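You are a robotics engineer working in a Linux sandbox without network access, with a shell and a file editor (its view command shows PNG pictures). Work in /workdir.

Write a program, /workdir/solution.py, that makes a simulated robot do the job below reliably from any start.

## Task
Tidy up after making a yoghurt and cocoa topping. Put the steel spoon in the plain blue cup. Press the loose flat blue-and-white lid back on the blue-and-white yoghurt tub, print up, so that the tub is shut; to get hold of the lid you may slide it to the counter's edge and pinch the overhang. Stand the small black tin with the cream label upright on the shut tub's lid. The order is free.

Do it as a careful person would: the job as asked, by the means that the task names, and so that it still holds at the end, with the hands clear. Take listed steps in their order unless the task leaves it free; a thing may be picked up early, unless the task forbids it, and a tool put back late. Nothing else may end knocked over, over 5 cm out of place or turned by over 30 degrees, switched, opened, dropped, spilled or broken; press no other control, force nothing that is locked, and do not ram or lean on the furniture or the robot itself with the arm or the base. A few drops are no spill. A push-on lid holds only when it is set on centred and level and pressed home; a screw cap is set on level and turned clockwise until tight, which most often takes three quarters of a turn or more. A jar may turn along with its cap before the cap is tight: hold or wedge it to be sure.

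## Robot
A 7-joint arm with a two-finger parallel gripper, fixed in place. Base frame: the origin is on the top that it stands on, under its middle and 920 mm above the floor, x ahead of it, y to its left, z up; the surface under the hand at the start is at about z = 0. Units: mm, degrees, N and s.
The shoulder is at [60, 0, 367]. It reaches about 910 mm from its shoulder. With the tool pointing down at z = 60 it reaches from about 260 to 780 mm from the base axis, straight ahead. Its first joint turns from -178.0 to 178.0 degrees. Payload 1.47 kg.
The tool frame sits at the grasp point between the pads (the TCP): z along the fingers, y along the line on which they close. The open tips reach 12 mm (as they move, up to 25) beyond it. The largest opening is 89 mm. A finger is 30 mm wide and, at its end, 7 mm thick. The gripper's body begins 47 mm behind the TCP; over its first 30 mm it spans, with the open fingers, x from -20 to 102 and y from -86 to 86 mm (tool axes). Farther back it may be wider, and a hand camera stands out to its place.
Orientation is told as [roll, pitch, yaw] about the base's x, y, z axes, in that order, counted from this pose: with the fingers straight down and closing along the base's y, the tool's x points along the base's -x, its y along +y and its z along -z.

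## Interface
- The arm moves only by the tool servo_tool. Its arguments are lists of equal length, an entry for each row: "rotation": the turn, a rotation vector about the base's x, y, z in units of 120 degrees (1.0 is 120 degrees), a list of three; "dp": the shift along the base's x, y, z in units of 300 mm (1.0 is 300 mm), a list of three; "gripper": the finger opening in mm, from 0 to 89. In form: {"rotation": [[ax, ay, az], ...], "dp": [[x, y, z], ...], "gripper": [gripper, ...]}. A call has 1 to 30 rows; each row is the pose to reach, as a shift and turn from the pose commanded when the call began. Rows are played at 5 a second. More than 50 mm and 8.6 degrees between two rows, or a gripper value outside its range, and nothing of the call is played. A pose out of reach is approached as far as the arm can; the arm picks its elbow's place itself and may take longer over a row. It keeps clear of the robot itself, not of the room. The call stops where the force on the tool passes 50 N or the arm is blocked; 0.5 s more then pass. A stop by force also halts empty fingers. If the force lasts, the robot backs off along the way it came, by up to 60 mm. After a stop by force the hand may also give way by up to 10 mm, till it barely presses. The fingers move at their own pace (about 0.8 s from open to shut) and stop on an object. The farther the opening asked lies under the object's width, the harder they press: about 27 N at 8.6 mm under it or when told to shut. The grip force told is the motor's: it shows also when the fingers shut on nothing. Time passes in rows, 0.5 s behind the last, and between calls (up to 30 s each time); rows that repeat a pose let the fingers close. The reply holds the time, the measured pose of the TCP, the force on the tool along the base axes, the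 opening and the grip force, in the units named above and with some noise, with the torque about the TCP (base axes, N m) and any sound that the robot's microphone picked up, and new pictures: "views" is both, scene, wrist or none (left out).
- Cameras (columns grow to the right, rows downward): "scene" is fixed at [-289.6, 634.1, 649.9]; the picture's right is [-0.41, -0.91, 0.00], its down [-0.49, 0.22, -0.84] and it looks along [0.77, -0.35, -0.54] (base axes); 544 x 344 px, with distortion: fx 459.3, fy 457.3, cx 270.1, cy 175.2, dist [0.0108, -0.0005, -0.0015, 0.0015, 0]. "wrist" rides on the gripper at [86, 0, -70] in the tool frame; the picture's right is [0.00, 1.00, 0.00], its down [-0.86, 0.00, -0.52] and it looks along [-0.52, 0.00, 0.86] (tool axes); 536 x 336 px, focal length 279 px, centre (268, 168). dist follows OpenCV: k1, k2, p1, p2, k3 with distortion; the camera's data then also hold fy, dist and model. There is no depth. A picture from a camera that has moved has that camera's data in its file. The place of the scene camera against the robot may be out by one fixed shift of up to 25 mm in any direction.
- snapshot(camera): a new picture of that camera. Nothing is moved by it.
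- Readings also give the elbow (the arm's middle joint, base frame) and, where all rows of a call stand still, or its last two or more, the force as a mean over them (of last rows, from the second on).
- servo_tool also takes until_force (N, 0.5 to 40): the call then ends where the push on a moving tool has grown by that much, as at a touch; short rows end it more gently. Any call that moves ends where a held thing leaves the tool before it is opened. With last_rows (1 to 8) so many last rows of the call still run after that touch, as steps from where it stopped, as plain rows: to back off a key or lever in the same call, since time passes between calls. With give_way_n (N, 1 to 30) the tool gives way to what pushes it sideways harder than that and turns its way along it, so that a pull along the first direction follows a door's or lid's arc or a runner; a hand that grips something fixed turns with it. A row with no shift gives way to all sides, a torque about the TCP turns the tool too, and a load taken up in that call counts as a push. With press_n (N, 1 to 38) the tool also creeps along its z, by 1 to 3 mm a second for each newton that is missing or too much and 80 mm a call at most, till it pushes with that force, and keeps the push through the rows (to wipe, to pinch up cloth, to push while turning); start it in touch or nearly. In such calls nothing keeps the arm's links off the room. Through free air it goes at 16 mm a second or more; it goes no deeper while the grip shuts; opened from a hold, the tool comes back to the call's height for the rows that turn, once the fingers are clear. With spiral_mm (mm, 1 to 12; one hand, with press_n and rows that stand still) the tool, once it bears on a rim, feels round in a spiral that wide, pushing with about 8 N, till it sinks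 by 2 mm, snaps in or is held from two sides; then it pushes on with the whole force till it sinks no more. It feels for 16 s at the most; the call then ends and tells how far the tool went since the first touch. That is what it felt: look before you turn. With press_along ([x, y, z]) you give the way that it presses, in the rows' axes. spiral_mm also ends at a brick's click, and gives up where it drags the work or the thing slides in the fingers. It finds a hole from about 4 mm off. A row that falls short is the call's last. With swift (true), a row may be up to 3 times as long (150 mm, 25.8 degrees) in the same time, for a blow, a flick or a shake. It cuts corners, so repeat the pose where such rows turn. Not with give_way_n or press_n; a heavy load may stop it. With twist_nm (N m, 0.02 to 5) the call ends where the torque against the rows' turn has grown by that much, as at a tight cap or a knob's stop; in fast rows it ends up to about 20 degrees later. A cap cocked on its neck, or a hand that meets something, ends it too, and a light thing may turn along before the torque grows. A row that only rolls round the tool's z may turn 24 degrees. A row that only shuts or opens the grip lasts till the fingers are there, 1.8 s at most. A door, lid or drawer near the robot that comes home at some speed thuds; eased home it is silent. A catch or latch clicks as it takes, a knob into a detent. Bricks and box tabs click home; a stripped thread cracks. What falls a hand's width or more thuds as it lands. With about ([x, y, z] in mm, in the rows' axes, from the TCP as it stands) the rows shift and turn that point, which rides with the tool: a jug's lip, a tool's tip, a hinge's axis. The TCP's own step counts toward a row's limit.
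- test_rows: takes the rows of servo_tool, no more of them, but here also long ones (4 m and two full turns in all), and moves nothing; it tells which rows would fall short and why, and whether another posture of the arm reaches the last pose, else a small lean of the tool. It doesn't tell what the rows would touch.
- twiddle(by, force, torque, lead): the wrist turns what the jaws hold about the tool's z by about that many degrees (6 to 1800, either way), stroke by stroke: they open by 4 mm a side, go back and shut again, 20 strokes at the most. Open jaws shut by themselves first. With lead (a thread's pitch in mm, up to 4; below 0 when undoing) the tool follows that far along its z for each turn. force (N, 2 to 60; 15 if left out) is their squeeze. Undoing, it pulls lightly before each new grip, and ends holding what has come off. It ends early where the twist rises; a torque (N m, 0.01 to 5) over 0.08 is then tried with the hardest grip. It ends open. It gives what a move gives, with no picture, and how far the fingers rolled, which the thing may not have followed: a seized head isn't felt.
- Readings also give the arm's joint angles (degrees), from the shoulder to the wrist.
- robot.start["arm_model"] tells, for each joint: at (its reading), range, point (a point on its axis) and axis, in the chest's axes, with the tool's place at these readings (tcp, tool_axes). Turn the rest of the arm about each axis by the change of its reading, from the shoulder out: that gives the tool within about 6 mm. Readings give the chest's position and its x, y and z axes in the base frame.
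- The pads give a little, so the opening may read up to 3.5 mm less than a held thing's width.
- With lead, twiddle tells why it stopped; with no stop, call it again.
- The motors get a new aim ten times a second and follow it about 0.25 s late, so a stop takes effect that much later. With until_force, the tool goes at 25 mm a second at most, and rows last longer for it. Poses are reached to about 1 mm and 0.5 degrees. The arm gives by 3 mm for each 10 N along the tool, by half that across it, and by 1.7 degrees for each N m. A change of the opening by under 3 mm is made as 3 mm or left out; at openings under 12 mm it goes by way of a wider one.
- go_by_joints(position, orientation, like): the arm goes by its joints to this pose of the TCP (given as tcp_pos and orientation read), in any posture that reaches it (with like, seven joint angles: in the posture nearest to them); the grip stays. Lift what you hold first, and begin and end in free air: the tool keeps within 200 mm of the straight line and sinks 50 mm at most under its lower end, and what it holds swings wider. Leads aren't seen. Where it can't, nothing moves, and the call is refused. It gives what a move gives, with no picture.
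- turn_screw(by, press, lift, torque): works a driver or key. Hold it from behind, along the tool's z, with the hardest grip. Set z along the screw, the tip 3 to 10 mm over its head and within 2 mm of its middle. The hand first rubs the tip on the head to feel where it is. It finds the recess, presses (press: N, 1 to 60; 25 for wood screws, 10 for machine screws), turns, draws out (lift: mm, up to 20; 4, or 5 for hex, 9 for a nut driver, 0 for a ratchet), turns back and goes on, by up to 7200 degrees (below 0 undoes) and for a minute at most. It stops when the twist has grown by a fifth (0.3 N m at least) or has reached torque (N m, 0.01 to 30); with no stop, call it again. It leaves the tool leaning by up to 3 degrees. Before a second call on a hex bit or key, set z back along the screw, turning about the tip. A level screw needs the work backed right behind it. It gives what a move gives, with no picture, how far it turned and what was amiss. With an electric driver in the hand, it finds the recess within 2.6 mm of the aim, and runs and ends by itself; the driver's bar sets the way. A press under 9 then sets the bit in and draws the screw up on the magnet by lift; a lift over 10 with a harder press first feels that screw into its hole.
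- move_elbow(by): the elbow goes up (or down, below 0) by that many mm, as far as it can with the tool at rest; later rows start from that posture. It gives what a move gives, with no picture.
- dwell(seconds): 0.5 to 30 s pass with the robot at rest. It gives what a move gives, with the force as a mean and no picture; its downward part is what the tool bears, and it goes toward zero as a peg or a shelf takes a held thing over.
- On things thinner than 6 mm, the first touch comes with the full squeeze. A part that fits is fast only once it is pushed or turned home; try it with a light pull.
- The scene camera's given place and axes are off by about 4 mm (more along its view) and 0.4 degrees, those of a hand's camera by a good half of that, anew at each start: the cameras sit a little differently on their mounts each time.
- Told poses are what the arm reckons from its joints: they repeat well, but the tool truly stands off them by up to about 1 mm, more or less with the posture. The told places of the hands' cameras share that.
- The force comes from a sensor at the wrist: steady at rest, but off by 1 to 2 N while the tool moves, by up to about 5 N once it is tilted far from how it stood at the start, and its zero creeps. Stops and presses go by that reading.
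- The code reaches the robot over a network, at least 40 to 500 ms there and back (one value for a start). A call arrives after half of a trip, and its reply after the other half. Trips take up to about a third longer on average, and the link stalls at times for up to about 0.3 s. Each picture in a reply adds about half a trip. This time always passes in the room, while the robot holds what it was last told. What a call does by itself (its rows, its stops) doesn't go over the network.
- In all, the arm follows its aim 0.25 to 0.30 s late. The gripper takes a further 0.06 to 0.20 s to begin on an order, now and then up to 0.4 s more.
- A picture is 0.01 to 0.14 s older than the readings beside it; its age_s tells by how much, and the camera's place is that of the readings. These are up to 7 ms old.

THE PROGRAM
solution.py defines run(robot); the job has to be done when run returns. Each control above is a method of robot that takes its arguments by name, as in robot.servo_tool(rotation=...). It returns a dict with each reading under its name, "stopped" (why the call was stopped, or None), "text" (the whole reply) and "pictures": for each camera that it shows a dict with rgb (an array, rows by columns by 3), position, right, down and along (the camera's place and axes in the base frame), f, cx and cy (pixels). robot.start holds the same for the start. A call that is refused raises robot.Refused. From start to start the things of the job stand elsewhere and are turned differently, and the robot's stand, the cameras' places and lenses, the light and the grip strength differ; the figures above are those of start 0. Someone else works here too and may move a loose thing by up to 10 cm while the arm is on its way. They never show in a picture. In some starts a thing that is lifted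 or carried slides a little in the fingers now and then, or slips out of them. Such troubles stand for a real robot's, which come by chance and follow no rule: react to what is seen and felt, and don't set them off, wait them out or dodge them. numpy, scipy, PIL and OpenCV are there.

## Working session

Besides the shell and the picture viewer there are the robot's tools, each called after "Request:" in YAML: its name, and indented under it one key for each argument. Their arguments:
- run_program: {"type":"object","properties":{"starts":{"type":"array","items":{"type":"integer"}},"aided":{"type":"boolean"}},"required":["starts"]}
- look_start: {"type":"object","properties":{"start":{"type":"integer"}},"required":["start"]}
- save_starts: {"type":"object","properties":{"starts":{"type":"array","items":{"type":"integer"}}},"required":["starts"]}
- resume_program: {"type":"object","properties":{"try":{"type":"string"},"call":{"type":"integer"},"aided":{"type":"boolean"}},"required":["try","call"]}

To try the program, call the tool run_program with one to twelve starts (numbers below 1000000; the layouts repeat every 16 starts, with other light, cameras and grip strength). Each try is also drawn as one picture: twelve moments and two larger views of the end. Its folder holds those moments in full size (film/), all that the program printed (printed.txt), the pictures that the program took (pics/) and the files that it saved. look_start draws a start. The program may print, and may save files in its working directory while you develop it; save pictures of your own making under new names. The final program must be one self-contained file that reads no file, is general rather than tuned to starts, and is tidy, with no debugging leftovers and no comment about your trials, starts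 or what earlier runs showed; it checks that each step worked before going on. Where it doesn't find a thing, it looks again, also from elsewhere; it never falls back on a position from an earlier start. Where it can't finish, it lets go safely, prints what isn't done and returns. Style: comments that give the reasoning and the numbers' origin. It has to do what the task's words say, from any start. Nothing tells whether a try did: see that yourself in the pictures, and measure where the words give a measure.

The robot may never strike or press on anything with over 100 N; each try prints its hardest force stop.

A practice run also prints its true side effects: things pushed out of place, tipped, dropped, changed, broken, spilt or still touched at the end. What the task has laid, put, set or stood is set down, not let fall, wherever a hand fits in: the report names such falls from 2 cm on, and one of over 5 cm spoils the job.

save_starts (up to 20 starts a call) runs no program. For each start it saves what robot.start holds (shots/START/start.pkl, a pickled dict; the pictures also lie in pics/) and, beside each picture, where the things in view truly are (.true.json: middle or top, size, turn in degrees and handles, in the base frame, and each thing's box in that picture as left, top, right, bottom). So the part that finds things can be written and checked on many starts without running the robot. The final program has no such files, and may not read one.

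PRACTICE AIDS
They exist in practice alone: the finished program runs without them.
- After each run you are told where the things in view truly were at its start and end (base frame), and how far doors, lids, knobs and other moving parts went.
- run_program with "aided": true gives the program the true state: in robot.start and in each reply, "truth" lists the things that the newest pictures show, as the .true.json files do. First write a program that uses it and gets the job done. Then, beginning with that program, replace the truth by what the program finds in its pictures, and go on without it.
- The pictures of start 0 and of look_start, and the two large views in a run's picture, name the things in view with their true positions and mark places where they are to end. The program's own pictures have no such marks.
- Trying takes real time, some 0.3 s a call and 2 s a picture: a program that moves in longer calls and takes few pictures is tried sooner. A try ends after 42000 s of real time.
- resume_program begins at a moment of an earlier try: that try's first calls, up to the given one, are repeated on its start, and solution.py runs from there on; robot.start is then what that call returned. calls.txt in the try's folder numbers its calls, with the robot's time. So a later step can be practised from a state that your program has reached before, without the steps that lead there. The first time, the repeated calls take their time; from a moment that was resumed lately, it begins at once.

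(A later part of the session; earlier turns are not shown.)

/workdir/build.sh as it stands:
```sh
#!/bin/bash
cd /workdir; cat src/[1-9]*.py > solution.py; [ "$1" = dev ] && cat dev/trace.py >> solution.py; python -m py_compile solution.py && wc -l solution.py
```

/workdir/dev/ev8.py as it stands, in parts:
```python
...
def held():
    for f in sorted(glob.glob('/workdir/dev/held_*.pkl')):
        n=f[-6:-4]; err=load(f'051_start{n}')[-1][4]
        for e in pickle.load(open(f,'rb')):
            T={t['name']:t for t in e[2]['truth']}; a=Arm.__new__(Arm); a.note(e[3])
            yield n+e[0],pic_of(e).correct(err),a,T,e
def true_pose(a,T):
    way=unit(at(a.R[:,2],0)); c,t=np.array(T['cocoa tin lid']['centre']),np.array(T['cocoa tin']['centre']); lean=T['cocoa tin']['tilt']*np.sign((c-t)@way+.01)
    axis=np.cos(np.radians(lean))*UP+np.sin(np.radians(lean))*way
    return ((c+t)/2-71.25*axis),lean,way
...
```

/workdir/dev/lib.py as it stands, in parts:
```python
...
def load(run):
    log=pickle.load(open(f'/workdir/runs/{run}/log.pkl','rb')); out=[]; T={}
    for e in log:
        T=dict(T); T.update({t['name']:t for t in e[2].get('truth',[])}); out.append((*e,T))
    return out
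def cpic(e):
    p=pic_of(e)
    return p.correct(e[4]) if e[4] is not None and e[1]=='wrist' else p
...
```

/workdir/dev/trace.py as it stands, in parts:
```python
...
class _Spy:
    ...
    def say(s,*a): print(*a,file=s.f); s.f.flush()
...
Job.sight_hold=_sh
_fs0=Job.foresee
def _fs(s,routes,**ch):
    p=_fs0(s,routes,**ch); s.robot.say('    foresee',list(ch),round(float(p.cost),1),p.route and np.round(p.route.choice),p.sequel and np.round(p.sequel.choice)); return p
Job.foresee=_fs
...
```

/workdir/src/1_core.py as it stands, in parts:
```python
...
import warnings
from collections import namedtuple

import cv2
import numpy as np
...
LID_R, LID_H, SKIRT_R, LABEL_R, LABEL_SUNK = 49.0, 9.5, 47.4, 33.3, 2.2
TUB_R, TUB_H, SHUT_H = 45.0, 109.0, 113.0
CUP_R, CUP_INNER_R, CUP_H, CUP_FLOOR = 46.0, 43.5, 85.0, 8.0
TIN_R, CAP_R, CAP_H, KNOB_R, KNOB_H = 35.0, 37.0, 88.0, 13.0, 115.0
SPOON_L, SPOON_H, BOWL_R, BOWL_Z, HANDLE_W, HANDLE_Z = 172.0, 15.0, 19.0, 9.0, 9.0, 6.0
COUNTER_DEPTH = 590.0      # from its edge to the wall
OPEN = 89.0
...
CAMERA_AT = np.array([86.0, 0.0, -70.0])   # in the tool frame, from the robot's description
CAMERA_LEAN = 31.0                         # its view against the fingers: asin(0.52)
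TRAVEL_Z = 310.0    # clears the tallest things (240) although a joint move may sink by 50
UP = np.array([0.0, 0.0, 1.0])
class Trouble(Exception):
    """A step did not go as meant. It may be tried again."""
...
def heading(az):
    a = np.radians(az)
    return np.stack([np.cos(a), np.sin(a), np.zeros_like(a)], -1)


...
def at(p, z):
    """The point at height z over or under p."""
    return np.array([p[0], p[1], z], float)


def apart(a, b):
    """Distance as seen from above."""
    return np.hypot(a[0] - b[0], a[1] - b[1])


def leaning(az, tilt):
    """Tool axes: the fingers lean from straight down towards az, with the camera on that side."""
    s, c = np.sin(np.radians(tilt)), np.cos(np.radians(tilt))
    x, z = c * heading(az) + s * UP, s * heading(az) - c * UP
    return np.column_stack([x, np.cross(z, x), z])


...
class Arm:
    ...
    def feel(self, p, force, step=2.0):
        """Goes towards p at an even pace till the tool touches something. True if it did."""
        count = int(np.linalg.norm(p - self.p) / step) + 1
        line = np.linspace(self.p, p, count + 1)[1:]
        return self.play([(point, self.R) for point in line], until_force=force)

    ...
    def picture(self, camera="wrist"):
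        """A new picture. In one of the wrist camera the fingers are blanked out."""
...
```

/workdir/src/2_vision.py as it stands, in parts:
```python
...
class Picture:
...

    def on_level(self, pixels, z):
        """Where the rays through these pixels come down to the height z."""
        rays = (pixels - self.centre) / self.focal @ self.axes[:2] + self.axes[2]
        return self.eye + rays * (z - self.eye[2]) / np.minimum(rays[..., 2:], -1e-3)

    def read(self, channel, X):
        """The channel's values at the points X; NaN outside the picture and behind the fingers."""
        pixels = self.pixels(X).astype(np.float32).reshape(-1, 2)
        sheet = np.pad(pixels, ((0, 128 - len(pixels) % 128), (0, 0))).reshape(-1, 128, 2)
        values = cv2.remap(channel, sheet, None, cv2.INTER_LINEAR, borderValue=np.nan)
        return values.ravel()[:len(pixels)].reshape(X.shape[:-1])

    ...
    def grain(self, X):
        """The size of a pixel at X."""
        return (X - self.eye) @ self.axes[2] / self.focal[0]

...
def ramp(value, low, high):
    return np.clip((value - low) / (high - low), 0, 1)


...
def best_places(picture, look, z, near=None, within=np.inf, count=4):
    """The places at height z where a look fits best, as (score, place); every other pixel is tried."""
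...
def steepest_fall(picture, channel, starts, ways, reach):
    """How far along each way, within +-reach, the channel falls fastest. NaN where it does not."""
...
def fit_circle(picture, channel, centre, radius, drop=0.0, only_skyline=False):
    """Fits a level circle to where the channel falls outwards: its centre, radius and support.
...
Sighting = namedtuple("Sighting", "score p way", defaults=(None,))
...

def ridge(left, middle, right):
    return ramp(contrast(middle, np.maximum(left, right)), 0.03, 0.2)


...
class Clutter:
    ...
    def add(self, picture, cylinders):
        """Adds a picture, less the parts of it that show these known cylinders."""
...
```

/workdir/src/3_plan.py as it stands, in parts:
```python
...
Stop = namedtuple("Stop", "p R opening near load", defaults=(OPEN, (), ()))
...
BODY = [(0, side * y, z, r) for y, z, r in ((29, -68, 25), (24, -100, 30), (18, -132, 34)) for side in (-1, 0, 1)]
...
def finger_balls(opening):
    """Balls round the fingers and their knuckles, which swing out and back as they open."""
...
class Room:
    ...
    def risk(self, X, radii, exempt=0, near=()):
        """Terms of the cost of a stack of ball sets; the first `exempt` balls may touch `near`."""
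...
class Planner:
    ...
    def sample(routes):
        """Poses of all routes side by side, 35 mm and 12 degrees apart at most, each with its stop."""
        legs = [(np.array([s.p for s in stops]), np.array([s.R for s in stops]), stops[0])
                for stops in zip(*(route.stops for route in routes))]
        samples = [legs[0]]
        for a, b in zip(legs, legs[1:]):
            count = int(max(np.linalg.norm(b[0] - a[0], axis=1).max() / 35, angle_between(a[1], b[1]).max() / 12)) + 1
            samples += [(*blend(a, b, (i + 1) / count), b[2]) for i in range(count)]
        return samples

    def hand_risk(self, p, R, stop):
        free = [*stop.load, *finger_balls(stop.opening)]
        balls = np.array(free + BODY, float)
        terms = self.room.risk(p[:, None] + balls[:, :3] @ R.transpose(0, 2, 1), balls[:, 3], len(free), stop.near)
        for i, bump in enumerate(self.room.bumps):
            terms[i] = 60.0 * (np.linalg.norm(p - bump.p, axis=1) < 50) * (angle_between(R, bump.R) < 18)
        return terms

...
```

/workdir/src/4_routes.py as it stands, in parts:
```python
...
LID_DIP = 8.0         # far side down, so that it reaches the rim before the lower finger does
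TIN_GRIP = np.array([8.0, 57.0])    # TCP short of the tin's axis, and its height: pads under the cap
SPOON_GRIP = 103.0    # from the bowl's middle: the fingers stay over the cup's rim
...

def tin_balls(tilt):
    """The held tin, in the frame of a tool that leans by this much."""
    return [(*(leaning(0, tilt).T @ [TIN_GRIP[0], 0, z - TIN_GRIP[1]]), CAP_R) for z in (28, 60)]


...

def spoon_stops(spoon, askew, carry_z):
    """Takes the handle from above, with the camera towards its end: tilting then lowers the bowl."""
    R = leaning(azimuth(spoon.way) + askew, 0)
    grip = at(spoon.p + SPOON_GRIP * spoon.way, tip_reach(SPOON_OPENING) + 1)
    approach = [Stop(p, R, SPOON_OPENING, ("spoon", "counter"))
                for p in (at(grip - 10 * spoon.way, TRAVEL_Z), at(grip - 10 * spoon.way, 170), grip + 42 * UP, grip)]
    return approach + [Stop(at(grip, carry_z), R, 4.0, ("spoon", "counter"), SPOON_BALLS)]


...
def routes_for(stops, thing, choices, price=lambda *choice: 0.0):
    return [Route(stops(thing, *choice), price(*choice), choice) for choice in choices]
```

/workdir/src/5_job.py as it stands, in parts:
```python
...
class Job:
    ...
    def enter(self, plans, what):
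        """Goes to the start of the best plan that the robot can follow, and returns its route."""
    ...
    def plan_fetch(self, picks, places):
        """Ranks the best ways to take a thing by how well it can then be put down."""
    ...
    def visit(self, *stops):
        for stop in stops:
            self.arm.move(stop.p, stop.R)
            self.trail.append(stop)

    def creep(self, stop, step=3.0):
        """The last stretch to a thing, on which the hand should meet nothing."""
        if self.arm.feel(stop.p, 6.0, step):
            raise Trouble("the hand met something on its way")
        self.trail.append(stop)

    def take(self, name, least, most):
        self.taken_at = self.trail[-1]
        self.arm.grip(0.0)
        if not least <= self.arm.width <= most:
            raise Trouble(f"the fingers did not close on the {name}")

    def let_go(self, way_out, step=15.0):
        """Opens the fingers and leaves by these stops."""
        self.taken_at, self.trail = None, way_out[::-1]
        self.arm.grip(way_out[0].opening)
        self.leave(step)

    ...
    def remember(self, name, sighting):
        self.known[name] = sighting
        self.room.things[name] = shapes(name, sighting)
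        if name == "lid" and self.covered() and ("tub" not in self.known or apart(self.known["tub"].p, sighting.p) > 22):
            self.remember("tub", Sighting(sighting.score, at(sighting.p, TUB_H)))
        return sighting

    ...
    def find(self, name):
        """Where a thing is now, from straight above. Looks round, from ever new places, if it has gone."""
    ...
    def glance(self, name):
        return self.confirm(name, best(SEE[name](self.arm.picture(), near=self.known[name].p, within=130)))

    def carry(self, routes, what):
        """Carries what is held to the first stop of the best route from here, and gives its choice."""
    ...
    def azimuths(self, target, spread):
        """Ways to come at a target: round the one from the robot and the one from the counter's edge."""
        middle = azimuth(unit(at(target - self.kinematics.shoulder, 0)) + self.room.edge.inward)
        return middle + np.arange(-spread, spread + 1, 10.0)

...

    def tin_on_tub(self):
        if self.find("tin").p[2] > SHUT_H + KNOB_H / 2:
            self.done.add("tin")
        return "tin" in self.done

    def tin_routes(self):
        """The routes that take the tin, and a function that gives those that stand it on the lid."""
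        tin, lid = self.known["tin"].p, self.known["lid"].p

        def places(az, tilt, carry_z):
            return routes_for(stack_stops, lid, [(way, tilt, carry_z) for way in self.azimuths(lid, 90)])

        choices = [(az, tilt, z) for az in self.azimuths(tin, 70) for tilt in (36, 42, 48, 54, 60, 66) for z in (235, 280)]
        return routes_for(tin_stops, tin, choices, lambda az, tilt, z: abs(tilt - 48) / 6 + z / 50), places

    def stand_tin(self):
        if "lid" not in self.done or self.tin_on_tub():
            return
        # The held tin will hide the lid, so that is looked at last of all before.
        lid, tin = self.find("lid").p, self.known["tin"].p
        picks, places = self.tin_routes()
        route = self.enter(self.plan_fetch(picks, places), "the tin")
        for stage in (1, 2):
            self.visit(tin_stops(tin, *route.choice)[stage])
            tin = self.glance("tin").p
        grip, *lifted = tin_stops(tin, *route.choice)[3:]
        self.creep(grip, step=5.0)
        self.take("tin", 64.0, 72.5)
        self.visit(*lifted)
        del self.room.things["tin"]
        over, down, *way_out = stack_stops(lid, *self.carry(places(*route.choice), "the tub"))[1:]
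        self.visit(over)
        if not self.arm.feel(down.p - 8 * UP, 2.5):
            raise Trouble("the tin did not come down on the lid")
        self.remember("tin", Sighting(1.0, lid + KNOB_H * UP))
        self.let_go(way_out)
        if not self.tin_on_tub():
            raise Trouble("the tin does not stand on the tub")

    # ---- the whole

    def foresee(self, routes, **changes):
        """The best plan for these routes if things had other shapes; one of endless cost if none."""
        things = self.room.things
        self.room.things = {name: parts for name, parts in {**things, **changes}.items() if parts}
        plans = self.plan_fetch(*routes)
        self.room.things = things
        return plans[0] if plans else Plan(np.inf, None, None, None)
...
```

```bash
cd /workdir; cp -r src dev/src_bak1; cat > dev/sub.py <<'E'
def sub(f,a,b):
    f='/workdir/src/'+f; s=open(f).read(); assert s.count(a)==1,(f,s.count(a),a); open(f,'w').write(s.replace(a,b))
def between(f,a,z,b):
    f='/workdir/src/'+f; s=open(f).read(); assert s.count(a)==1,(f,a); i=s.index(a); j=s.index(z,i); open(f,'w').write(s[:i]+b+s[j:])
E
python - <<'E'
exec(open('dev/sub.py').read())
sub('1_core.py','''TIN_R, CAP_R, CAP_H, KNOB_R, KNOB_H = 35.0, 37.0, 88.0, 13.0, 115.0
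''','''TIN_R, CAP_R, CAP_H = 35.0, 37.0, 88.0
KNOB_R, KNOB_H, KNOB_HEAD, STEM_R = 13.0, 115.0, 6.5, 6.5
''')
sub('2_vision.py','''    def on_level(self, pixels, z):
        """Where the rays through these pixels come down to the height z."""
        rays = (pixels - self.centre) / self.focal @ self.axes[:2] + self.axes[2]
''','''    def rays(self, pixels):
        return (pixels - self.centre) / self.focal @ self.axes[:2] + self.axes[2]

    def on_level(self, pixels, z):
        """Where the rays through these pixels come down to the height z."""
        rays = self.rays(pixels)
''')
sub('2_vision.py','''def ridge(left, middle, right):''','''# Of the held tin: the TCP's distance from its axis and height over its foot, and the tool's tilt
# at which it hangs upright.
Grasp = namedtuple("Grasp", "ahead height tilt")


def see_held_tin(picture, p, R, last):
    """How the tin sits in the fingers, from the outline of its brown knob; None if that fits badly.

    Between flat pads it can only slide and pivot in their plane. The knob is taken as a stack of
    discs, and pixels count where they show it or the black cap: things further off may be brown too.
    """
    v, u = np.mgrid[0:picture.grey.shape[0]:3, 0:picture.grey.shape[1]:3]
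    middle = np.isfinite(picture.blue[v, u]) & (np.abs(u - picture.centre[0]) < 0.55 * picture.focal[0])
    brown = ramp(-picture.blue[v, u][middle], 0.14, 0.3)
    eye, rays = (picture.eye - p) @ R, picture.rays(np.stack([u, v], -1)[middle]) @ R
    depths = np.append([0, KNOB_HEAD / 2], np.linspace(KNOB_HEAD, KNOB_H - CAP_H, 6))[[*range(8), 7], None]
    radii = np.array([KNOB_R - 0.2] * 3 + [STEM_R] * 5 + [CAP_R - 2])[:, None]

    def misfit(x, softness):
        ahead, aside, height, tilt = x
        axes = leaning(0, tilt)     # its rows are the tin's axes in the tool frame
        discs = [ahead, aside, KNOB_H - height] @ axes - depths * axes[2] - eye
        hits = ((discs @ axes[2])[:, None] / (rays @ axes[2]))[..., None] * rays
        inside = 0.5 + 0.5 * np.tanh((radii - np.linalg.norm(hits - discs[:, None], axis=-1)) / softness)
        # Seen along its axis the head hides the stem; the pivot's staying put then settles the tilt.
        return np.append((inside[:-1].max(0) - brown) * inside.max(0), 0.15 * (ahead - last.ahead))

    fits = []
    for slide, turn in ((0, 0), (10, 15)):      # it either stays or sinks till its cap rests on the fingers
        x = [last.ahead, 0, last.height + slide, last.tilt + turn]
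        for softness in (3, 0.6):
            fit = least_squares(misfit, x, args=(softness,), x_scale=[1, 1, 1, 2], max_nfev=25)
            x = fit.x
        fits.append(fit)
    fit = min(fits, key=lambda fit: fit.cost)
    return Grasp(*fit.x[[0, 2, 3]]) if fit.cost < 15 and abs(fit.x[1]) < 5 and 45 < fit.x[2] < 85 else None


def ridge(left, middle, right):''')
between('4_routes.py','def tin_balls(tilt):','def spoon_stops','''def tin_balls(grasp):
    return [(*([grasp.ahead, 0, z - grasp.height] @ leaning(0, grasp.tilt)), CAP_R) for z in (28, 60)]


def tin_stops(tin, az, tilt, carry_z):
    """Takes the tin by its body, from the side and above: the knob would only lift its loose cap."""
    R, opening, grasp = leaning(az, tilt), 84.0, Grasp(*TIN_GRIP, tilt)
    grip = tin - grasp.ahead * heading(az) + (grasp.height - KNOB_H) * UP
    before = grip - 80 * R[:, 2]
    approach = [Stop(p, R, opening) for p in (at(before - 40 * heading(az), TRAVEL_Z), before + 20 * UP, grip - 50 * R[:, 2])]
    lifted = [Stop(p, R, 2 * TIN_R, ("tin", "counter") + ("lid", "tub") * int(tin[2] > SHUT_H + CAP_H), tin_balls(grasp))
              for p in (grip + 30 * UP, at(grip - 20 * heading(az), carry_z))]
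    return approach + [Stop(grip, R, opening, ("tin",))] + lifted


def stack_stops(lid, az, tilt, side, carry_z, grasp):
    """Stops aside, where the camera sees the lid past the tin. Then sets the tin's foot down on the
    lid's middle, and draws the open fingers back along themselves."""
    R, view = leaning(az, tilt), leaning(az, tilt - CAMERA_LEAN)
    sight = view @ [-0.25, 0.68 * side, 1]      # half way between the cap's outline and the picture's edge
    look = lid + sight * (carry_z + R[2] @ CAMERA_AT - lid[2]) / sight[2] - R @ CAMERA_AT
    down = lid - R @ ([grasp.ahead, 0, -grasp.height] @ leaning(0, grasp.tilt))
    down += TIN_R * np.sin(np.radians(grasp.tilt - tilt)) * UP
    carried = [Stop(p, R, 2 * TIN_R, ("tin", "lid", "tub"), tin_balls(grasp)) for p in (look, down + 50 * UP, down)]
    away = down - 85 * R[:, 2]
    return carried + [Stop(p, R, OPEN, ("tin",)) for p in (away, at(away - 20 * heading(az), TRAVEL_Z + 30))]


''')
sub('4_routes.py','''TIN_GRIP = np.array([8.0, 57.0])    #''','''TIN_GRIP = 8.0, 57.0  #''')
between('5_job.py','    def tin_on_tub(self):','    # ---- the whole','''    def tin_on_tub(self):
        """Its whole foot must be over the lid."""
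        tin, lid = self.find("tin").p, self.known["lid"].p
        if tin[2] > SHUT_H + CAP_H and apart(tin, lid) < LID_R - TIN_R:
            self.done.add("tin")
            return True
        return False

    def tin_routes(self):
        """The routes that take the tin, and a function that gives those that stand it on the lid."""
        tin, lid = self.known["tin"].p, self.known["lid"].p

        def places(az, tilt, carry_z, grasp=None):
            # A tin that has pivoted wants an almost level hand. Failing that, it rights itself from a lean.
            grasp = grasp or Grasp(*TIN_GRIP, tilt)
            choices = [(way, tilt, side, carry_z, grasp) for way in self.azimuths(lid, 90) for side in (1, -1)
                       for tilt in {min(grasp.tilt, most) for most in (90, 80, 70)}]
            return routes_for(stack_stops, lid, choices, lambda way, tilt, *_: 2 * (grasp.tilt - tilt))

        choices = [(az, tilt, z) for az in self.azimuths(tin, 70) for tilt in (36, 42, 48, 54, 60, 66) for z in (245, 290)]
        return routes_for(tin_stops, tin, choices, lambda az, tilt, z: abs(tilt - 54) / 6 + z / 50), places

    def sight_grasp(self, grasp):
        """How the tin is held now. Changes under 4 mm and 4 degrees are within the error of seeing it."""
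        seen = see_held_tin(self.arm.picture(), self.arm.p, self.arm.R, grasp)
        return seen if seen and np.abs(np.subtract(seen, grasp)).max() > 4 else grasp

    def stand_tin(self):
        if "lid" not in self.done or self.tin_on_tub():
            return
        tin = self.known["tin"].p
        if tin[2] < SHUT_H + CAP_H:     # else it stands on the lid, off the middle, and hides it
            self.find("lid")
        lid, (picks, places) = self.known["lid"].p, self.tin_routes()
        route = self.enter(self.plan_fetch(picks, places), "the tin")
        for stage in (1, 2):
            self.visit(tin_stops(tin, *route.choice)[stage])
            tin = self.glance("tin").p
        grip, *lifted = tin_stops(tin, *route.choice)[3:]
        self.creep(grip, step=5.0)
        self.take("tin", 64.0, 72.5)
        self.visit(*lifted)
        del self.room.things["tin"]
        grasp = self.sight_grasp(Grasp(*TIN_GRIP, route.choice[1]))
        for _ in range(4):      # it may slip at any time, and is then lifted again and aimed anew
            choice = self.carry(places(*route.choice, grasp), "the tub")
            self.glance("lid")      # a check only: the look from above is the better one
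            over, down, *way_out = stack_stops(lid, *choice)[1:]
            self.visit(over)
            touched = self.arm.feel(down.p - 8 * UP, 2.5)
            meant, grasp = grasp, self.sight_grasp(grasp)
            if grasp is meant:
                break
            self.visit(over._replace(p=over.p + 20 * UP))
        if not touched or self.arm.p[2] > down.p[2] + 8:
            raise Trouble("the tin did not come down on the lid")
        self.remember("tin", Sighting(1.0, lid + KNOB_H * UP))
        self.let_go(way_out)
        if not self.tin_on_tub():
            raise Trouble("the tin does not stand on the middle of the lid")

''')
E
cat > dev/ev9.py <<'E'
exec(open('/workdir/dev/ev8.py').read().split("if __name__")[0])
for tag,pic,a,T,e in held():
    tf,tl,way=true_pose(a,T); s,c=np.sin(np.radians(tl)),np.cos(np.radians(tl)); tilt=np.degrees(np.arccos(-a.R[2,2]))
    t0=time.time(); g=see_held_tin(pic,a.p,a.R,Grasp(8,57,tilt))
    print(f'{tag:12s} true {(tf-a.p)@(c*way-s*UP):.1f} {-(tf-a.p)@(c*UP+s*way):.1f} {tilt+tl:.1f} |',g and np.round(g,1),'%.1fs'%(time.time()-t0))
E
python dev/ev9.py
```

```text
57grip       true 8.8 57.0 65.9 | [ 6.2 55.4 66.4] 1.0s
57z87        true 9.1 57.0 65.8 | [ 6.5 55.6 66.1] 0.9s
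57z120       true 3.7 68.5 88.9 | [ 2.  69.2 89.1] 1.6s
57z150       true 3.7 69.0 88.9 | [ 2.5 69.8 89.4] 1.1s
57z235       true 3.8 69.6 88.9 | [ 2.7 70.3 89.5] 1.9s
57back       true 3.8 69.7 88.9 | [ 2.3 70.4 89.6] 2.1s
60grip       true 9.6 57.1 59.6 | [ 4.4 55.1 63.9] 1.4s
60z87        true 9.5 57.5 59.8 | [ 4.4 55.  63.8] 1.2s
60z120       true 8.2 57.8 59.9 | [ 0.4 55.7 66.6] 1.1s
60z150       true 3.7 69.4 81.9 | [ 3.7 69.8 81.1] 0.8s
60z235       true 3.9 69.3 81.9 | [ 3.6 69.6 81.7] 1.6s
60back       true 3.4 69.3 81.9 | [ 3.2 68.1 80.7] 1.6s
62grip       true 7.4 55.8 66.1 | [ 7.8 54.9 66. ] 0.9s
62z87        true 8.1 56.2 66.0 | [ 7.9 54.9 66. ] 1.2s
62z120       true 13.5 70.4 88.0 | None 1.6s
62z150       true 13.4 70.3 88.0 | [13.8 69.6 88.2] 1.4s
62z235       true 14.0 69.5 88.0 | [14.7 69.6 88.3] 1.3s
62back       true 14.3 70.1 88.1 | [14.5 69.9 88.5] 1.5s
```

```bash
cd /workdir; python - <<'E'
exec(open('dev/sub.py').read())
sub('2_vision.py','0.15 * (ahead - last.ahead)','0.4 * (ahead - last.ahead)')
sub('2_vision.py','''    depths = np.append([0, KNOB_HEAD / 2], np.linspace(KNOB_HEAD, KNOB_H - CAP_H, 6))[[*range(8), 7], None]
    radii = np.array([KNOB_R - 0.2] * 3 + [STEM_R] * 5 + [CAP_R - 2])[:, None]
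''','''    head = [(depth, KNOB_R - 0.2) for depth in np.linspace(0, KNOB_HEAD, 3)]
    stem = [(depth, STEM_R) for depth in np.linspace(10, KNOB_H - CAP_H, 5)]
    depths, radii = np.array(head + stem + [(KNOB_H - CAP_H, CAP_R - 2)]).T[..., None]
''')
sub('5_job.py','Changes under 4 mm and 4 degrees','Changes under 5 mm and 5 degrees')
sub('5_job.py','.max() > 4 else grasp','.max() > 5 else grasp')
sub('5_job.py','''            choices = [(way, tilt, side, carry_z, grasp) for way in self.azimuths(lid, 90) for side in (1, -1)
                       for tilt in {min(grasp.tilt, most) for most in (90, 80, 70)}]
            return routes_for(stack_stops, lid, choices, lambda way, tilt, *_: 2 * (grasp.tilt - tilt))
''','''            tilts = {min(grasp.tilt, most) for most in (90, 80, 70)}
            choices = list(product(self.azimuths(lid, 90), tilts, (1, -1), [carry_z], [grasp]))
            return routes_for(stack_stops, lid, choices, lambda way, final, *_: 2 * (grasp.tilt - final))
''')
sub('1_core.py','from collections import namedtuple\n','from collections import namedtuple\nfrom itertools import product\n')
sub('3_plan.py','''        legs = [(np.array([s.p for s in stops]), np.array([s.R for s in stops]), stops[0])
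                for stops in zip(*(route.stops for route in routes))]
''','''        legs = [(np.array([s.p for s in stops]), np.array([s.R for s in stops]), stops[0]._replace(load=[s.load for s in stops]))
                for stops in zip(*(route.stops for route in routes))]
''')
sub('3_plan.py','''        free = [*stop.load, *finger_balls(stop.opening)]
        balls = np.array(free + BODY, float)
        terms = self.room.risk(p[:, None] + balls[:, :3] @ R.transpose(0, 2, 1), balls[:, 3], len(free), stop.near)
''','''        balls = np.hstack([np.reshape(stop.load, (len(p), -1, 4)), np.tile(finger_balls(stop.opening) + BODY, (len(p), 1, 1))])
        X = p[:, None] + balls[..., :3] @ R.transpose(0, 2, 1)
        terms = self.room.risk(X, balls[..., 3], balls.shape[1] - len(BODY), stop.near)
''')
s=open('dev/trace.py').read()
s=s.replace('np.round(p.sequel.choice))','np.round(p.sequel.choice[:4]))')
s=s.replace('_fs0=Job.foresee','''_sg0=Job.sight_grasp
def _sg(s,g):
    h=_sg0(s,g); s.robot.say('    grasp',np.round(h,1),'raw',_raw[-1] and np.round(_raw[-1],1)); return h
Job.sight_grasp=_sg
_raw=[]; _sht=see_held_tin
def see_held_tin(*a): _raw.append(_sht(*a)); return _raw[-1]
_fs0=Job.foresee''').replace("'_sh',","'_sh','_sg',")
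open('dev/trace.py','w').write(s)
E
python dev/ev9.py; ./build.sh dev; cat dev/sum.py; cat dev/tr.sh; dev/tr.sh 051_start56 "" 400 150 | sed -n 50,135p
```

```text
57grip       true 8.8 57.0 65.9 | [ 6.4 55.5 66.1] 1.1s
57z87        true 9.1 57.0 65.8 | [ 6.7 55.6 65.9] 0.9s
57z120       true 3.7 68.5 88.9 | [ 6.3 74.7 92.9] 1.7s
57z150       true 3.7 69.0 88.9 | [ 6.5 75.  92.9] 1.3s
57z235       true 3.8 69.6 88.9 | [ 4.8 72.6 90.2] 1.9s
57back       true 3.8 69.7 88.9 | [ 6.  74.5 91.6] 1.4s
60grip       true 9.6 57.1 59.6 | [ 8.4 55.8 59.8] 1.1s
60z87        true 9.5 57.5 59.8 | [ 8.2 55.7 59.9] 1.6s
60z120       true 8.2 57.8 59.9 | [ 8.1 56.7 58.6] 1.0s
60z150       true 3.7 69.4 81.9 | [ 4.3 70.2 80.4] 1.5s
60z235       true 3.9 69.3 81.9 | [ 4.8 71.1 81.3] 1.5s
60back       true 3.4 69.3 81.9 | [ 4.3 69.3 80.3] 1.6s
62grip       true 7.4 55.8 66.1 | [ 7.8 54.9 66. ] 0.9s
62z87        true 8.1 56.2 66.0 | [ 7.9 54.9 65.9] 1.2s
62z120       true 13.5 70.4 88.0 | None 1.6s
62z150       true 13.4 70.3 88.0 | [12.6 68.8 88.6] 1.1s
62z235       true 14.0 69.5 88.0 | [13.2 68.6 89.5] 1.3s
62back       true 14.3 70.1 88.1 | [11.9 67.8 88.9] 1.3s
1685 solution.py
import sys,glob,re
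for d in sorted(glob.glob(f'/workdir/runs/{sys.argv[1]}_start*'),key=lambda d:int(d.split('start')[1])):
    try: L=open(d+'/trace.txt').read().splitlines()
    except: continue
    out=[]; 
    for i,l in enumerate(L):
        m=re.search(r'tcp|t ([\d.]+) \[([^\]]*)\] F \[([^\]]*)\]',l)
        if 'RECOVER' in l: out.append('\n    !'+l.split(':',1)[1][:70]+' @'+next((x.split()[0] for x in L[i::-1] if x[0].isdigit()),'')+'\n   ')
        elif l.startswith('    hold'): out.append(re.sub(r'\s+',' ',l).replace("('true', array(",'/').replace('))','')) if 'ease' not in l and (i+1<len(L) and 'can_follow' not in L[i+1] and 'feel' not in L[i+1] and 'weigh' in L[min(i+3,len(L)-1)]) else None
        elif l.startswith('    foresee'): out.append('f'+l.split(']')[1].split()[0])
        elif l.startswith('    plans'): out.append(l.split('[')[0].split()[-1]+':'+(l.split('[(')[1].split(',')[0] if '[(' in l else '-'))
        elif 'move<ease' in l: out.append('ease')
        elif 'press_lid' in l and m and ('bear_down' in l or 'feel' in l):
            z=m.group(2).split(',')[2]; f=m.group(3).split(',')[2]; out.append(f'{float(f):.0f}N@{z.strip()}'+('*' if 'snap' in l else '')+('B' if 'blocked' in l else ''))
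    ts=[x for l in L for x in re.findall(r' t ([\d.]+) \[',l)]
    print(d.split('/')[-1],'t',ts[-1],' '.join(out))
#!/bin/bash
# tr.sh RUN from-pattern nlines
sed -e 's/ q \[[^]]*\]//; s/<shut_tub//; s/<get_bearings//; s/  */ /g' runs/$1/trace.txt | grep -v "can_follow" | grep -A${3:-30} -m1 -E "$2" | cut -c1-${4:-200}
41 view<find PIC 17 
 seen tub [812.4 306.6 109. ] 0.90 err [ 0.4 -0.4]
 seen cup [709.7 36.9 85. ] 0.93 err [ 0.7 -1.1]
 seen lid [681.3 213.5 9.5] 1.00 err [ 1.3 -0.5]
 plans push the lid [(8.1, [135.0, 58.0, 0.0]), (9.3, [125.0, 59.0, 0.0]), (9.6, [135.0, 58.0, 14.0]), (11.0, [125.0, 59.0, 14.0])] [ 22. 36. 0. 70. -
42 jump<push_lid t 92.7 [695.8, 199.0, 309.7] F [-0.1, 0.0, -0.1] w 88.9 
43 grip<push_lid t 94.1 [695.8, 199.0, 309.9] F [0.0, -0.1, 0.0] w 69.8 
45 move<visit<push_lid t 96.9 [695.0, 199.4, 135.1] F [0.0, -0.1, 0.0] w 69.8 
46 glance<push_lid PIC 18 
 seen lid [681.2 213.5 9.5] 1.00 err [ 1.2 -0.5]
47 move<visit<push_lid t 99.9 [722.0, 172.6, 46.9] F [0.0, 0.1, 0.0] w 69.8 
48 feel<creep<push_lid t 102.3 [722.2, 173.8, 23.3] F [0.2, -0.1, 0.1] w 69.8 
49 feel<push_lid t 105.8 [674.6, 219.5, 23.0] F [0.1, -0.1, 0.0] w 69.8 [lid [640 254 5] tilt 0 yaw -136.0]
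 seen lid [640.1 254.6 9.5] 1.00 err [0.1 0.6]
50 move<leave<push_lid t 106.6 [679.1, 215.6, 21.7] F [0.2, 0.0, 0.1] w 69.8 
51 move<leave<push_lid t 107.7 [678.7, 215.3, 48.0] F [0.0, -0.1, -0.1] w 69.8 
52 move<leave<push_lid t 109.5 [654.5, 240.9, 135.6] F [0.0, 0.0, 0.1] w 69.8 
53 move<leave<push_lid t 112.2 [654.6, 240.0, 309.6] F [0.1, -0.1, -0.3] w 69.8 
54 jump<view<find t 113.8 [636.2, 216.7, 315.4] F [-0.3, -0.2, 0.1] w 69.8 
55 grip<view<find t 115.3 [636.3, 216.9, 315.5] F [-0.3, -0.2, 0.1] w 88.9 
56 view<find PIC 19 
 seen tub [812.3 306.7 109. ] 0.93 err [ 0.3 -0.3]
 seen spoon [513.9 149.9 6. ] 0.58 err [-1.8 -8.1]
57 jump<view<survey<find t 122.9 [819.0, 353.3, 389.3] F [-0.2, 0.2, -0.4] w 88.9 
58 view<survey<find PIC 20 
59 jump<view<survey<find t 124.6 [928.9, 139.9, 389.2] F [-0.1, 0.1, -0.5] w 88.9 
60 view<survey<find PIC 21 
61 jump<view<survey<find t 126.6 [848.4, 28.4, 389.2] F [0.0, 0.2, -0.7] w 88.9 
62 view<survey<find PIC 22 
63 jump<view<survey<find t 129.2 [820.4, -101.4, 395.7] F [0.2, 0.2, -0.3] w 88.9 
64 view<survey<find PIC 23 
65 jump<view<survey<find t 131.2 [680.1, -234.6, 395.3] F [0.1, 0.2, -0.4] w 88.9 
66 view<survey<find PIC 24 
67 jump<view<survey<find t 133.4 [461.4, -156.4, 395.3] F [0.3, 0.1, -0.5] w 88.9 
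68 view<survey<find PIC 25 
69 jump<view<survey<find t 135.9 [585.9, 50.2, 395.9] F [0.1, 0.1, -0.4] w 88.9 
70 view<survey<find PIC 26 
71 jump<view<survey<find t 139.1 [785.9, 242.1, 395.9] F [-0.3, 0.3, -0.2] w 88.9 
72 view<survey<find PIC 27 
 seen cup [709.2 38.7 85. ] 0.95 err [0.2 0.7]
 seen lid [640.3 254.4 9.5] 0.95 err [0.3 0.4]
 seen tin [920.8 -12.1 115. ] 0.97 err [ 1.8 -1.1]
73 jump<view<find t 171.4 [605.6, 239.1, 316.2] F [0.1, 0.1, -0.2] w 88.9 
74 view<find PIC 28 
 seen cup [709.7 35.4 85. ] 0.91 err [ 0.7 -2.6]
 seen spoon [513.8 149.8 6. ] 0.59 err [-1.8 -8.2]
75 jump<view<survey<find t 178.2 [798.3, 345.1, 389.4] F [0.0, 0.0, -0.3] w 88.9 
76 view<survey<find PIC 29 
77 jump<view<survey<find t 179.7 [889.1, 163.3, 390.3] F [0.0, 0.1, -0.4] w 88.9 
78 view<survey<find PIC 30 
79 jump<view<survey<find t 182.1 [830.8, 72.8, 391.9] F [0.3, 0.2, -0.4] w 88.9 
80 view<survey<find PIC 31 
81 jump<view<survey<find t 183.4 [773.0, -30.3, 395.6] F [0.2, 0.4, -0.4] w 88.9 
82 view<survey<find PIC 32 
83 jump<view<survey<find t 185.2 [660.6, -137.1, 396.0] F [0.4, 0.2, -0.4] w 88.9 
84 view<survey<find PIC 33 
85 jump<view<survey<find t 187.1 [485.3, -75.9, 395.6] F [0.1, 0.2, -0.2] w 88.9 
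86 view<survey<find PIC 34 
87 jump<view<survey<find t 189.5 [586.3, 89.8, 395.4] F [0.2, 0.2, -0.4] w 88.9 
88 view<survey<find PIC 35 
89 jump<view<survey<find t 192.3 [747.1, 243.5, 395.7] F [0.1, 0.1, -0.2] w 88.9 
90 view<survey<find PIC 36 
 seen cup [709.5 37.9 85. ] 0.97 err [ 0.5 -0.1]
 seen tub [812.8 306.6 109. ] 0.62 err [ 0.8 -0.4]
 seen lid [640.5 254.1 9.5] 0.96 err [0.5 0.1]
 seen tin [920.3 -12.1 115. ] 0.96 err [ 1.3 -1.1]
91 jump<view<find t 224.2 [605.9, 238.5, 316.0] F [0.2, 0.3, -0.1] w 88.9 
92 view<find PIC 37 
 seen cup [709.8 35.7 85. ] 0.91 err [ 0.8 -2.3]
 seen spoon [513.8 150.1 6. ] 0.63 err [-1.8 -7.9]
 seen lid [640.2 253.8 9.5] 1.00 err [ 0.2 -0.2]
93 jump<view<find t 230.9 [777.7, 291.4, 315.6] F [0.2, 0.2, -0.2] w 88.9 
94 view<find PIC 38 
 seen lid [640.8 253.7 9.5] 0.94 err [ 0.8 -0.3]
 seen tub [813.2 306.5 109. ] 0.77 err [ 1.2 -0.5]
 plans pinch the lid [(17.5, [-35.0, 1.0, 50.0]), (18.0, [-45.0, 1.0, 50.0]), (18.0, [-35.0, -1.0, 50.0]), (18.2, [-35.0, 1.0, 0.0])] [ 52. 48. -6. 99
95 jump<cover_tub t 238.7 [553.3, 314.0, 310.8] F [0.5, 0.1, -0.5] w 88.9 
96 grip<cover_tub t 241.2 [553.6, 314.6, 310.6] F [0.5, 0.2, -0.4] w 39.6 
98 move<visit<cover_tub t 244.1 [553.9, 314.3, 124.4] F [0.3, 0.0, -0.5] w 39.6 
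99 glance<cover_tub PIC 39 
 seen lid [640.2 254.2 9.5] 1.00 err [0.2 0.2]
100 move<visit<cover_tub t 246.6 [553.3, 314.3, 4.6] F [0.3, 0.3, -0.6] w 39.6 
101 feel<creep<cover_tub t 250.1 [586.3, 291.0, 4.6] F [0.4, 0.1, -0.7] w 39.6 
102 grip<take<cover_tub t 251.9 [586.4, 292.1, 4.7] F [0.4, 0.1, -0.6] w 9.7 
103 move<visit<cover_tub t 252.9 [586.1, 291.2, 21.6] F [0.4, 0.4, -0.6] w 9.7 [lid [639 253 22] tilt 0 yaw -136.0]
104 move<visit<cover_tub t 254.3 [627.7, 262.2, 70.7] F [0.4, -0.1, -0.8] w 9.7 [lid [681 224 71] tilt 0 yaw -136.0]
```

```bash
cd /workdir; python - <<'E'
exec(open('dev/sub.py').read())
between('2_vision.py','def see_held_tin(','def ridge(left','''def see_held_tin(picture, p, R, last):
    """How the tin sits in the fingers, from its brown knob: as `last`, unless it has clearly slipped.

    Between flat pads it can only slide and pivot in their plane. The knob is taken as a stack of
    discs, and pixels count where they show it or the black cap: things further off may be brown too.
    """
    v, u = np.mgrid[0:picture.grey.shape[0]:3, 0:picture.grey.shape[1]:3]
    middle = np.isfinite(picture.blue[v, u]) & (np.abs(u - picture.centre[0]) < 0.55 * picture.focal[0])
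    brown = ramp(-picture.blue[v, u][middle], 0.14, 0.3)
    eye, rays = (picture.eye - p) @ R, picture.rays(np.stack([u, v], -1)[middle]) @ R
    head = [(depth, KNOB_R - 0.2) for depth in np.linspace(0, KNOB_HEAD, 3)]
    stem = [(depth, STEM_R) for depth in np.linspace(10, KNOB_H - CAP_H, 5)]
    depths, radii = np.array(head + stem + [(KNOB_H - CAP_H, CAP_R - 2)]).T[..., None]

    def misfit(x, softness, trust):
        ahead, height, tilt, aside = x
        axes = leaning(0, tilt)     # its rows are the tin's axes in the tool frame
        discs = [ahead, aside, KNOB_H - height] @ axes - depths * axes[2] - eye
        hits = ((discs @ axes[2])[:, None] / (rays @ axes[2]))[..., None] * rays
        inside = 0.5 + 0.5 * np.tanh((radii - np.linalg.norm(hits - discs[:, None], axis=-1)) / softness)
        return np.append((inside[:-1].max(0) - brown) * inside.max(0), trust * (ahead - last.ahead))

    def fit(x, *settings):
        return least_squares(misfit, x, args=settings, x_scale=[1, 1, 2, 1], max_nfev=25)

    # Seen along its axis the head hides the stem, so at first the tin is trusted to pivot in place.
    # It either stays, or sinks and leans away till its cap rests on the fingers.
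    starts = np.array([*last, 0]) + [[0, 0, 0, 0], [0, 10, 15, 0]]
    found = min((fit(fit(x, 3, 0.4).x, 0.6, 0.4) for x in starts), key=lambda found: found.cost)
    if np.abs(found.x[:3] - last).max() < 5:
        return last
    found = fit(found.x, 0.6, 0.05)
    return Grasp(*found.x[:3]) if found.cost < 15 and abs(found.x[3]) < 5 and 45 < found.x[1] < 85 else last


''')
between('5_job.py','    def sight_grasp(','    def stand_tin(','''    def sight_grasp(self, last):
        return see_held_tin(self.arm.picture(), self.arm.p, self.arm.R, last)

''')
s=open('dev/trace.py').read()
s=s.replace(",'raw',_raw[-1] and np.round(_raw[-1],1))",")").replace('''_raw=[]; _sht=see_held_tin
def see_held_tin(*a): _raw.append(_sht(*a)); return _raw[-1]
''','')
open('dev/trace.py','w').write(s)
E
python dev/ev9.py; cat dev/showlog.py; python dev/showlog.py runs/051_start56 19,28,37,38 2 1.5
```

```text
57grip       true 8.8 57.0 65.9 | [ 8.  57.  65.9] 1.0s
57z87        true 9.1 57.0 65.8 | [ 8.  57.  65.8] 0.9s
57z120       true 3.7 68.5 88.9 | [ 5.7 74.3 93. ] 2.0s
57z150       true 3.7 69.0 88.9 | [ 5.9 74.7 93. ] 1.9s
57z235       true 3.8 69.6 88.9 | [ 2.5 70.2 89.6] 2.1s
57back       true 3.8 69.7 88.9 | [ 2.1 70.3 89.8] 2.4s
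60grip       true 9.6 57.1 59.6 | [ 8.  57.  59.6] 1.3s
60z87        true 9.5 57.5 59.8 | [ 8.  57.  59.8] 1.5s
60z120       true 8.2 57.8 59.9 | [ 8.  57.  59.9] 1.1s
60z150       true 3.7 69.4 81.9 | [ 3.6 69.8 81.1] 1.9s
60z235       true 3.9 69.3 81.9 | [ 3.5 69.5 81.7] 2.0s
60back       true 3.4 69.3 81.9 | [ 3.1 68.1 80.8] 2.1s
62grip       true 7.4 55.8 66.1 | [ 8.  57.  66.1] 1.0s
62z87        true 8.1 56.2 66.0 | [ 8. 57. 66.] 1.1s
62z120       true 13.5 70.4 88.0 | [ 8. 57. 66.] 1.9s
62z150       true 13.4 70.3 88.0 | [14.  69.8 88.2] 1.2s
62z235       true 14.0 69.5 88.0 | [14.8 69.6 88.3] 1.6s
62back       true 14.3 70.1 88.1 | [14.7 70.1 88.5] 1.7s
import sys,pickle
sys.path.insert(0,'/workdir')
from mont import mont
from PIL import Image, ImageDraw
log=pickle.load(open(sys.argv[1]+'/log.pkl','rb'))
sel=[int(x) for x in sys.argv[2].split(',')] if len(sys.argv)>2 and sys.argv[2]!='all' else range(len(log))
ims=[]
for i in sel:
    tag,cam,r=log[i][:3]
    im=Image.fromarray(r['pictures'][cam]['rgb']); ImageDraw.Draw(im).text((4,4),f'{i} {tag}',fill=(255,255,0)); ims.append(im)
mont(ims,int(sys.argv[3]) if len(sys.argv)>3 else 3,'/tmp/a.png',float(sys.argv[4]) if len(sys.argv)>4 else 1)
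```

View /tmp/a.png

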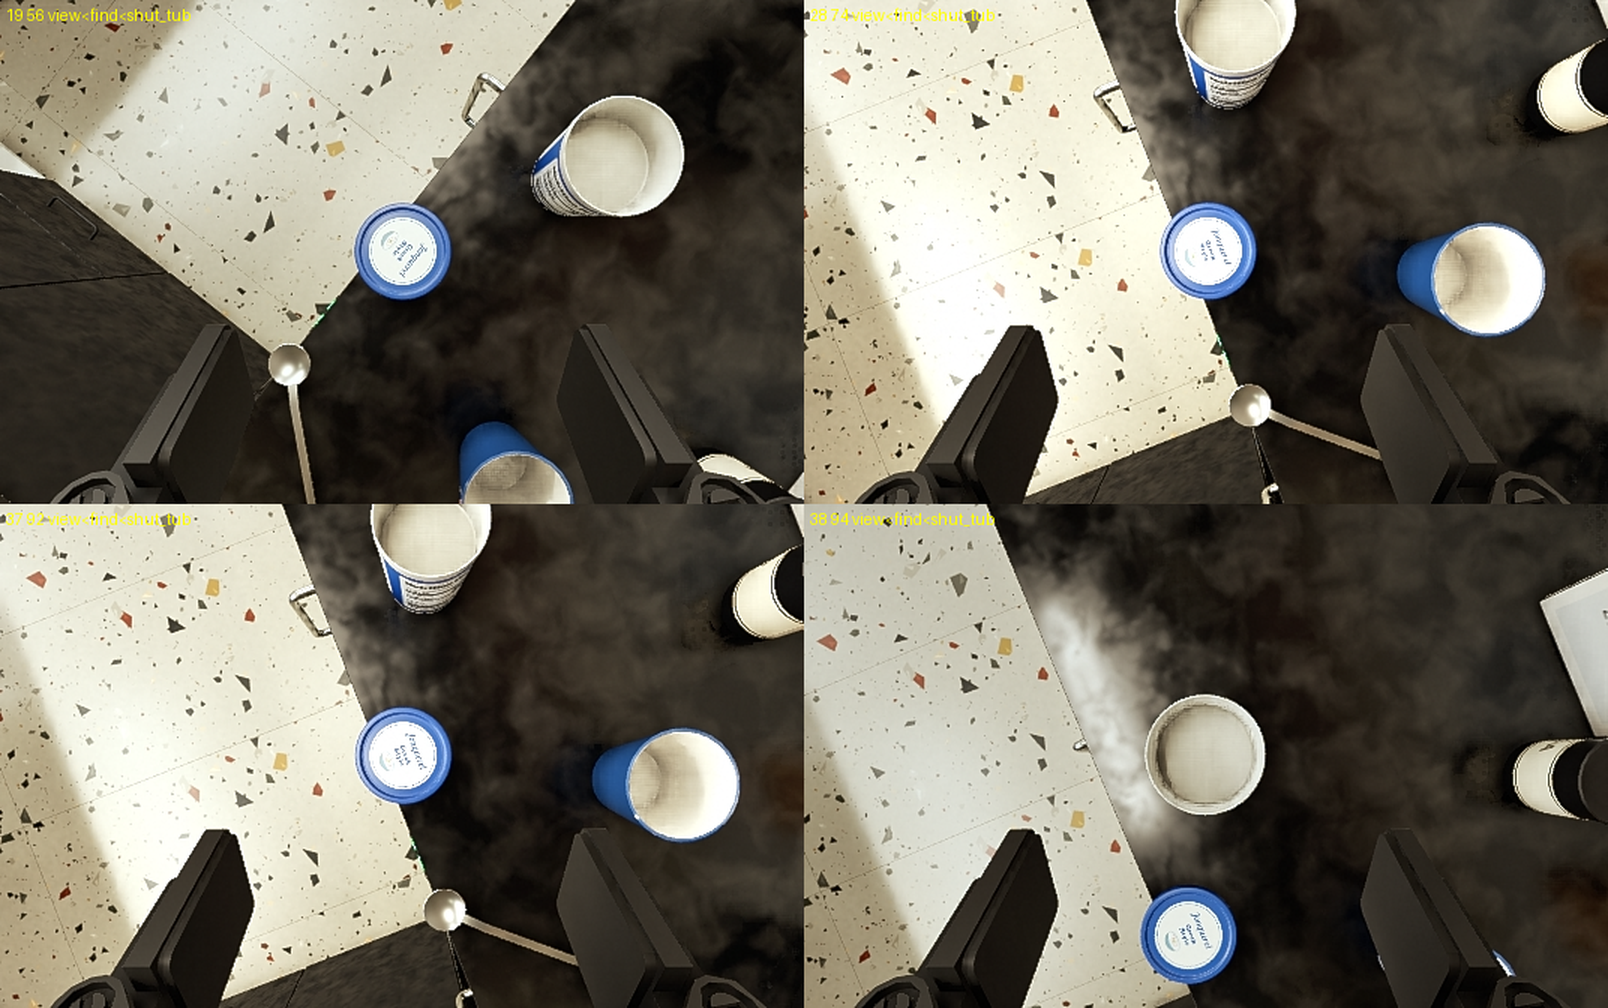

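```bash
cd /workdir; cat > /tmp/t.py <<'E'
exec(open('/workdir/dev/lib.py').read())
L=load('051_start56')
for i in (19,28,37):
    pic=cpic(L[i])
    for z in (LID_H,SHUT_H):
      for score,p in best_places(pic,lid_look,z-LABEL_SUNK):
        q,r,s=fit_circle(pic,pic.grey,p,LABEL_R); print(i,z,round(score,2),p.round(1),q.round(1),round(r,1),round(s,2))
E
python /tmp/t.py
```

```text
19 9.5 1.0 [640.6 255.4   7.3] [639.7 258.    7.3] 36.5 0.68
19 9.5 0.51 [718.8  16.    7.3] [719.9  11.7   7.3] 33.4 0.21
19 113.0 0.64 [702.3  61.5 110.8] [703.   63.7 110.8] 33.5 0.22
19 113.0 0.18 [630.5 265.2 110.8] [634.4 260.2 110.8] 33.3 0.28
19 113.0 0.18 [803.  304.3 110.8] [796.7 301.1 110.8] 32.7 0.46
19 113.0 0.16 [649.  249.7 110.8] [646.1 252.3 110.8] 30.9 0.5
28 9.5 1.0 [638.2 254.2   7.3] [638.9 257.5   7.3] 36.7 0.69
28 9.5 0.17 [718.8  17.2   7.3] [722.5  12.7   7.3] 33.4 0.18
28 113.0 0.57 [701.6  60.  110.8] [700.7  63.4 110.8] 33.5 0.2
28 113.0 0.3 [802.4 308.3 110.8] [795.6 308.4 110.8] 33.4 0.16
28 113.0 0.21 [647.5 245.7 110.8] [645.4 250.6 110.8] 30.9 0.54
28 113.0 0.19 [626.6 248.8 110.8] [633.2 249.9 110.8] 33.1 0.29
37 9.5 1.0 [639.  253.8   7.3] [640.2 253.8   7.3] 33.6 1.0
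37 9.5 0.16 [720.4  16.9   7.3] [723.4  12.4   7.3] 33.4 0.19
37 113.0 0.54 [702.9  59.7 110.8] [703.3  64.2 110.8] 33.4 0.28
37 113.0 0.25 [801.8 305.6 110.8] [797.  300.6 110.8] 33.4 0.27
37 113.0 0.23 [652.2 247.1 110.8] [646.4 251.4 110.8] 31.5 0.44
37 113.0 0.18 [630.  264.2 110.8] [633.2 259.2 110.8] 33.3 0.28
```

```bash
cd /workdir; cat > /tmp/t.py <<'E'
exec(open('/workdir/dev/lib.py').read())
L=load('051_start56'); np.set_printoptions(linewidth=220,precision=2,suppress=True)
pic=cpic(L[19]); c=np.array([640.2,254.2,7.3]); rr=np.arange(28,50,1.0); print(rr)
for az in range(0,360,45):
    print(az,pic.read(pic.grey,c+rr[:,None]*heading(az)))
for az in range(0,360,90):
    print(az,pic.read(pic.blue,c+rr[:,None]*heading(az)))
ways=heading(np.arange(0,360,4.0)); c=np.array([640.6,255.4,7.3])
print(steepest_fall(pic,pic.grey,c+33.3*ways,ways,5*pic.grain(c)))
im=np.array(L[19][2]['pictures']['wrist']['rgb'])[128:208,228:308]; cv2.imwrite('/tmp/a.png',cv2.resize(im[...,::-1],None,fx=8,fy=8,interpolation=cv2.INTER_NEAREST))
E
python /tmp/t.py
```

```text
[28. 29. 30. 31. 32. 33. 34. 35. 36. 37. 38. 39. 40. 41. 42. 43. 44. 45. 46. 47. 48. 49.]
0 [0.96 0.96 0.97 0.94 0.94 0.98 0.7  0.48 0.5  0.51 0.52 0.57 0.58 0.52 0.39 0.49 0.56 0.53 0.52 0.44 0.23 0.16]
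45 [0.97 0.97 0.93 0.92 0.99 0.85 0.61 0.58 0.59 0.6  0.61 0.62 0.6  0.42 0.33 0.47 0.61 0.67 0.65 0.55 0.35 0.2 ]
90 [0.96 0.97 0.95 0.9  0.95 0.9  0.67 0.67 0.7  0.73 0.67 0.6  0.57 0.32 0.24 0.41 0.65 0.77 0.73 0.72 0.78 0.89]
135 [0.97 0.96 0.93 0.96 0.99 0.83 0.69 0.68 0.71 0.74 0.72 0.65 0.58 0.32 0.26 0.46 0.67 0.73 0.63 0.58 0.77 0.87]
180 [0.96 0.97 0.94 0.83 0.92 0.86 0.55 0.55 0.58 0.59 0.6  0.6  0.61 0.4  0.34 0.48 0.57 0.58 0.48 0.54 0.68 0.86]
225 [0.96 0.96 0.92 0.9  0.96 0.9  0.62 0.47 0.49 0.51 0.52 0.56 0.58 0.54 0.51 0.55 0.56 0.51 0.49 0.41 0.27 0.15]
270 [0.97 0.97 0.98 0.91 0.89 0.98 0.68 0.45 0.47 0.48 0.5  0.55 0.57 0.61 0.7  0.68 0.6  0.5  0.49 0.42 0.21 0.09]
315 [0.96 0.97 0.94 0.85 0.94 0.93 0.65 0.47 0.47 0.48 0.49 0.52 0.54 0.61 0.7  0.68 0.57 0.48 0.45 0.42 0.38 0.19]
0 [0.02 0.02 0.02 0.03 0.04 0.06 0.16 0.25 0.32 0.34 0.34 0.32 0.33 0.35 0.4  0.38 0.35 0.34 0.33 0.33 0.33 0.23]
90 [0.02 0.02 0.03 0.03 0.04 0.06 0.09 0.12 0.13 0.14 0.17 0.2  0.24 0.33 0.35 0.25 0.18 0.12 0.09 0.06 0.03 0.  ]
180 [0.02 0.02 0.03 0.04 0.05 0.08 0.16 0.21 0.24 0.24 0.24 0.25 0.27 0.34 0.37 0.32 0.27 0.24 0.22 0.14 0.07 0.01]
270 [0.02 0.02 0.02 0.03 0.04 0.06 0.16 0.27 0.36 0.37 0.36 0.32 0.29 0.26 0.24 0.25 0.28 0.33 0.34 0.36 0.39 0.37]
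[ 0.28 -0.1  -0.11 -0.   -0.2  -0.61 -0.41 -0.43 -0.67 -1.1  -0.96 -1.1  -0.94 -0.91  6.03  6.25 -0.95  5.97  5.48  6.08  6.    5.96  5.99  5.94  5.3   5.92  5.31  5.85  6.02  6.04  6.02  6.26  6.03  6.04  6.44   nan
   nan   nan -0.42  6.41   nan   nan  0.33  0.32  0.32  0.48  0.7   0.84  0.53  1.16  0.87  0.97  1.45  1.4   1.33  1.06  1.37  1.48  1.8   1.49  1.74  1.86  1.82  1.9   2.    1.86  1.78  1.85  1.99  1.75  1.76  1.77
  1.91  1.53  1.62  1.24  1.27  1.12  1.29  1.46  1.39  1.16  0.71  0.99  0.51  0.79  0.68  0.47  0.3   0.27]
```

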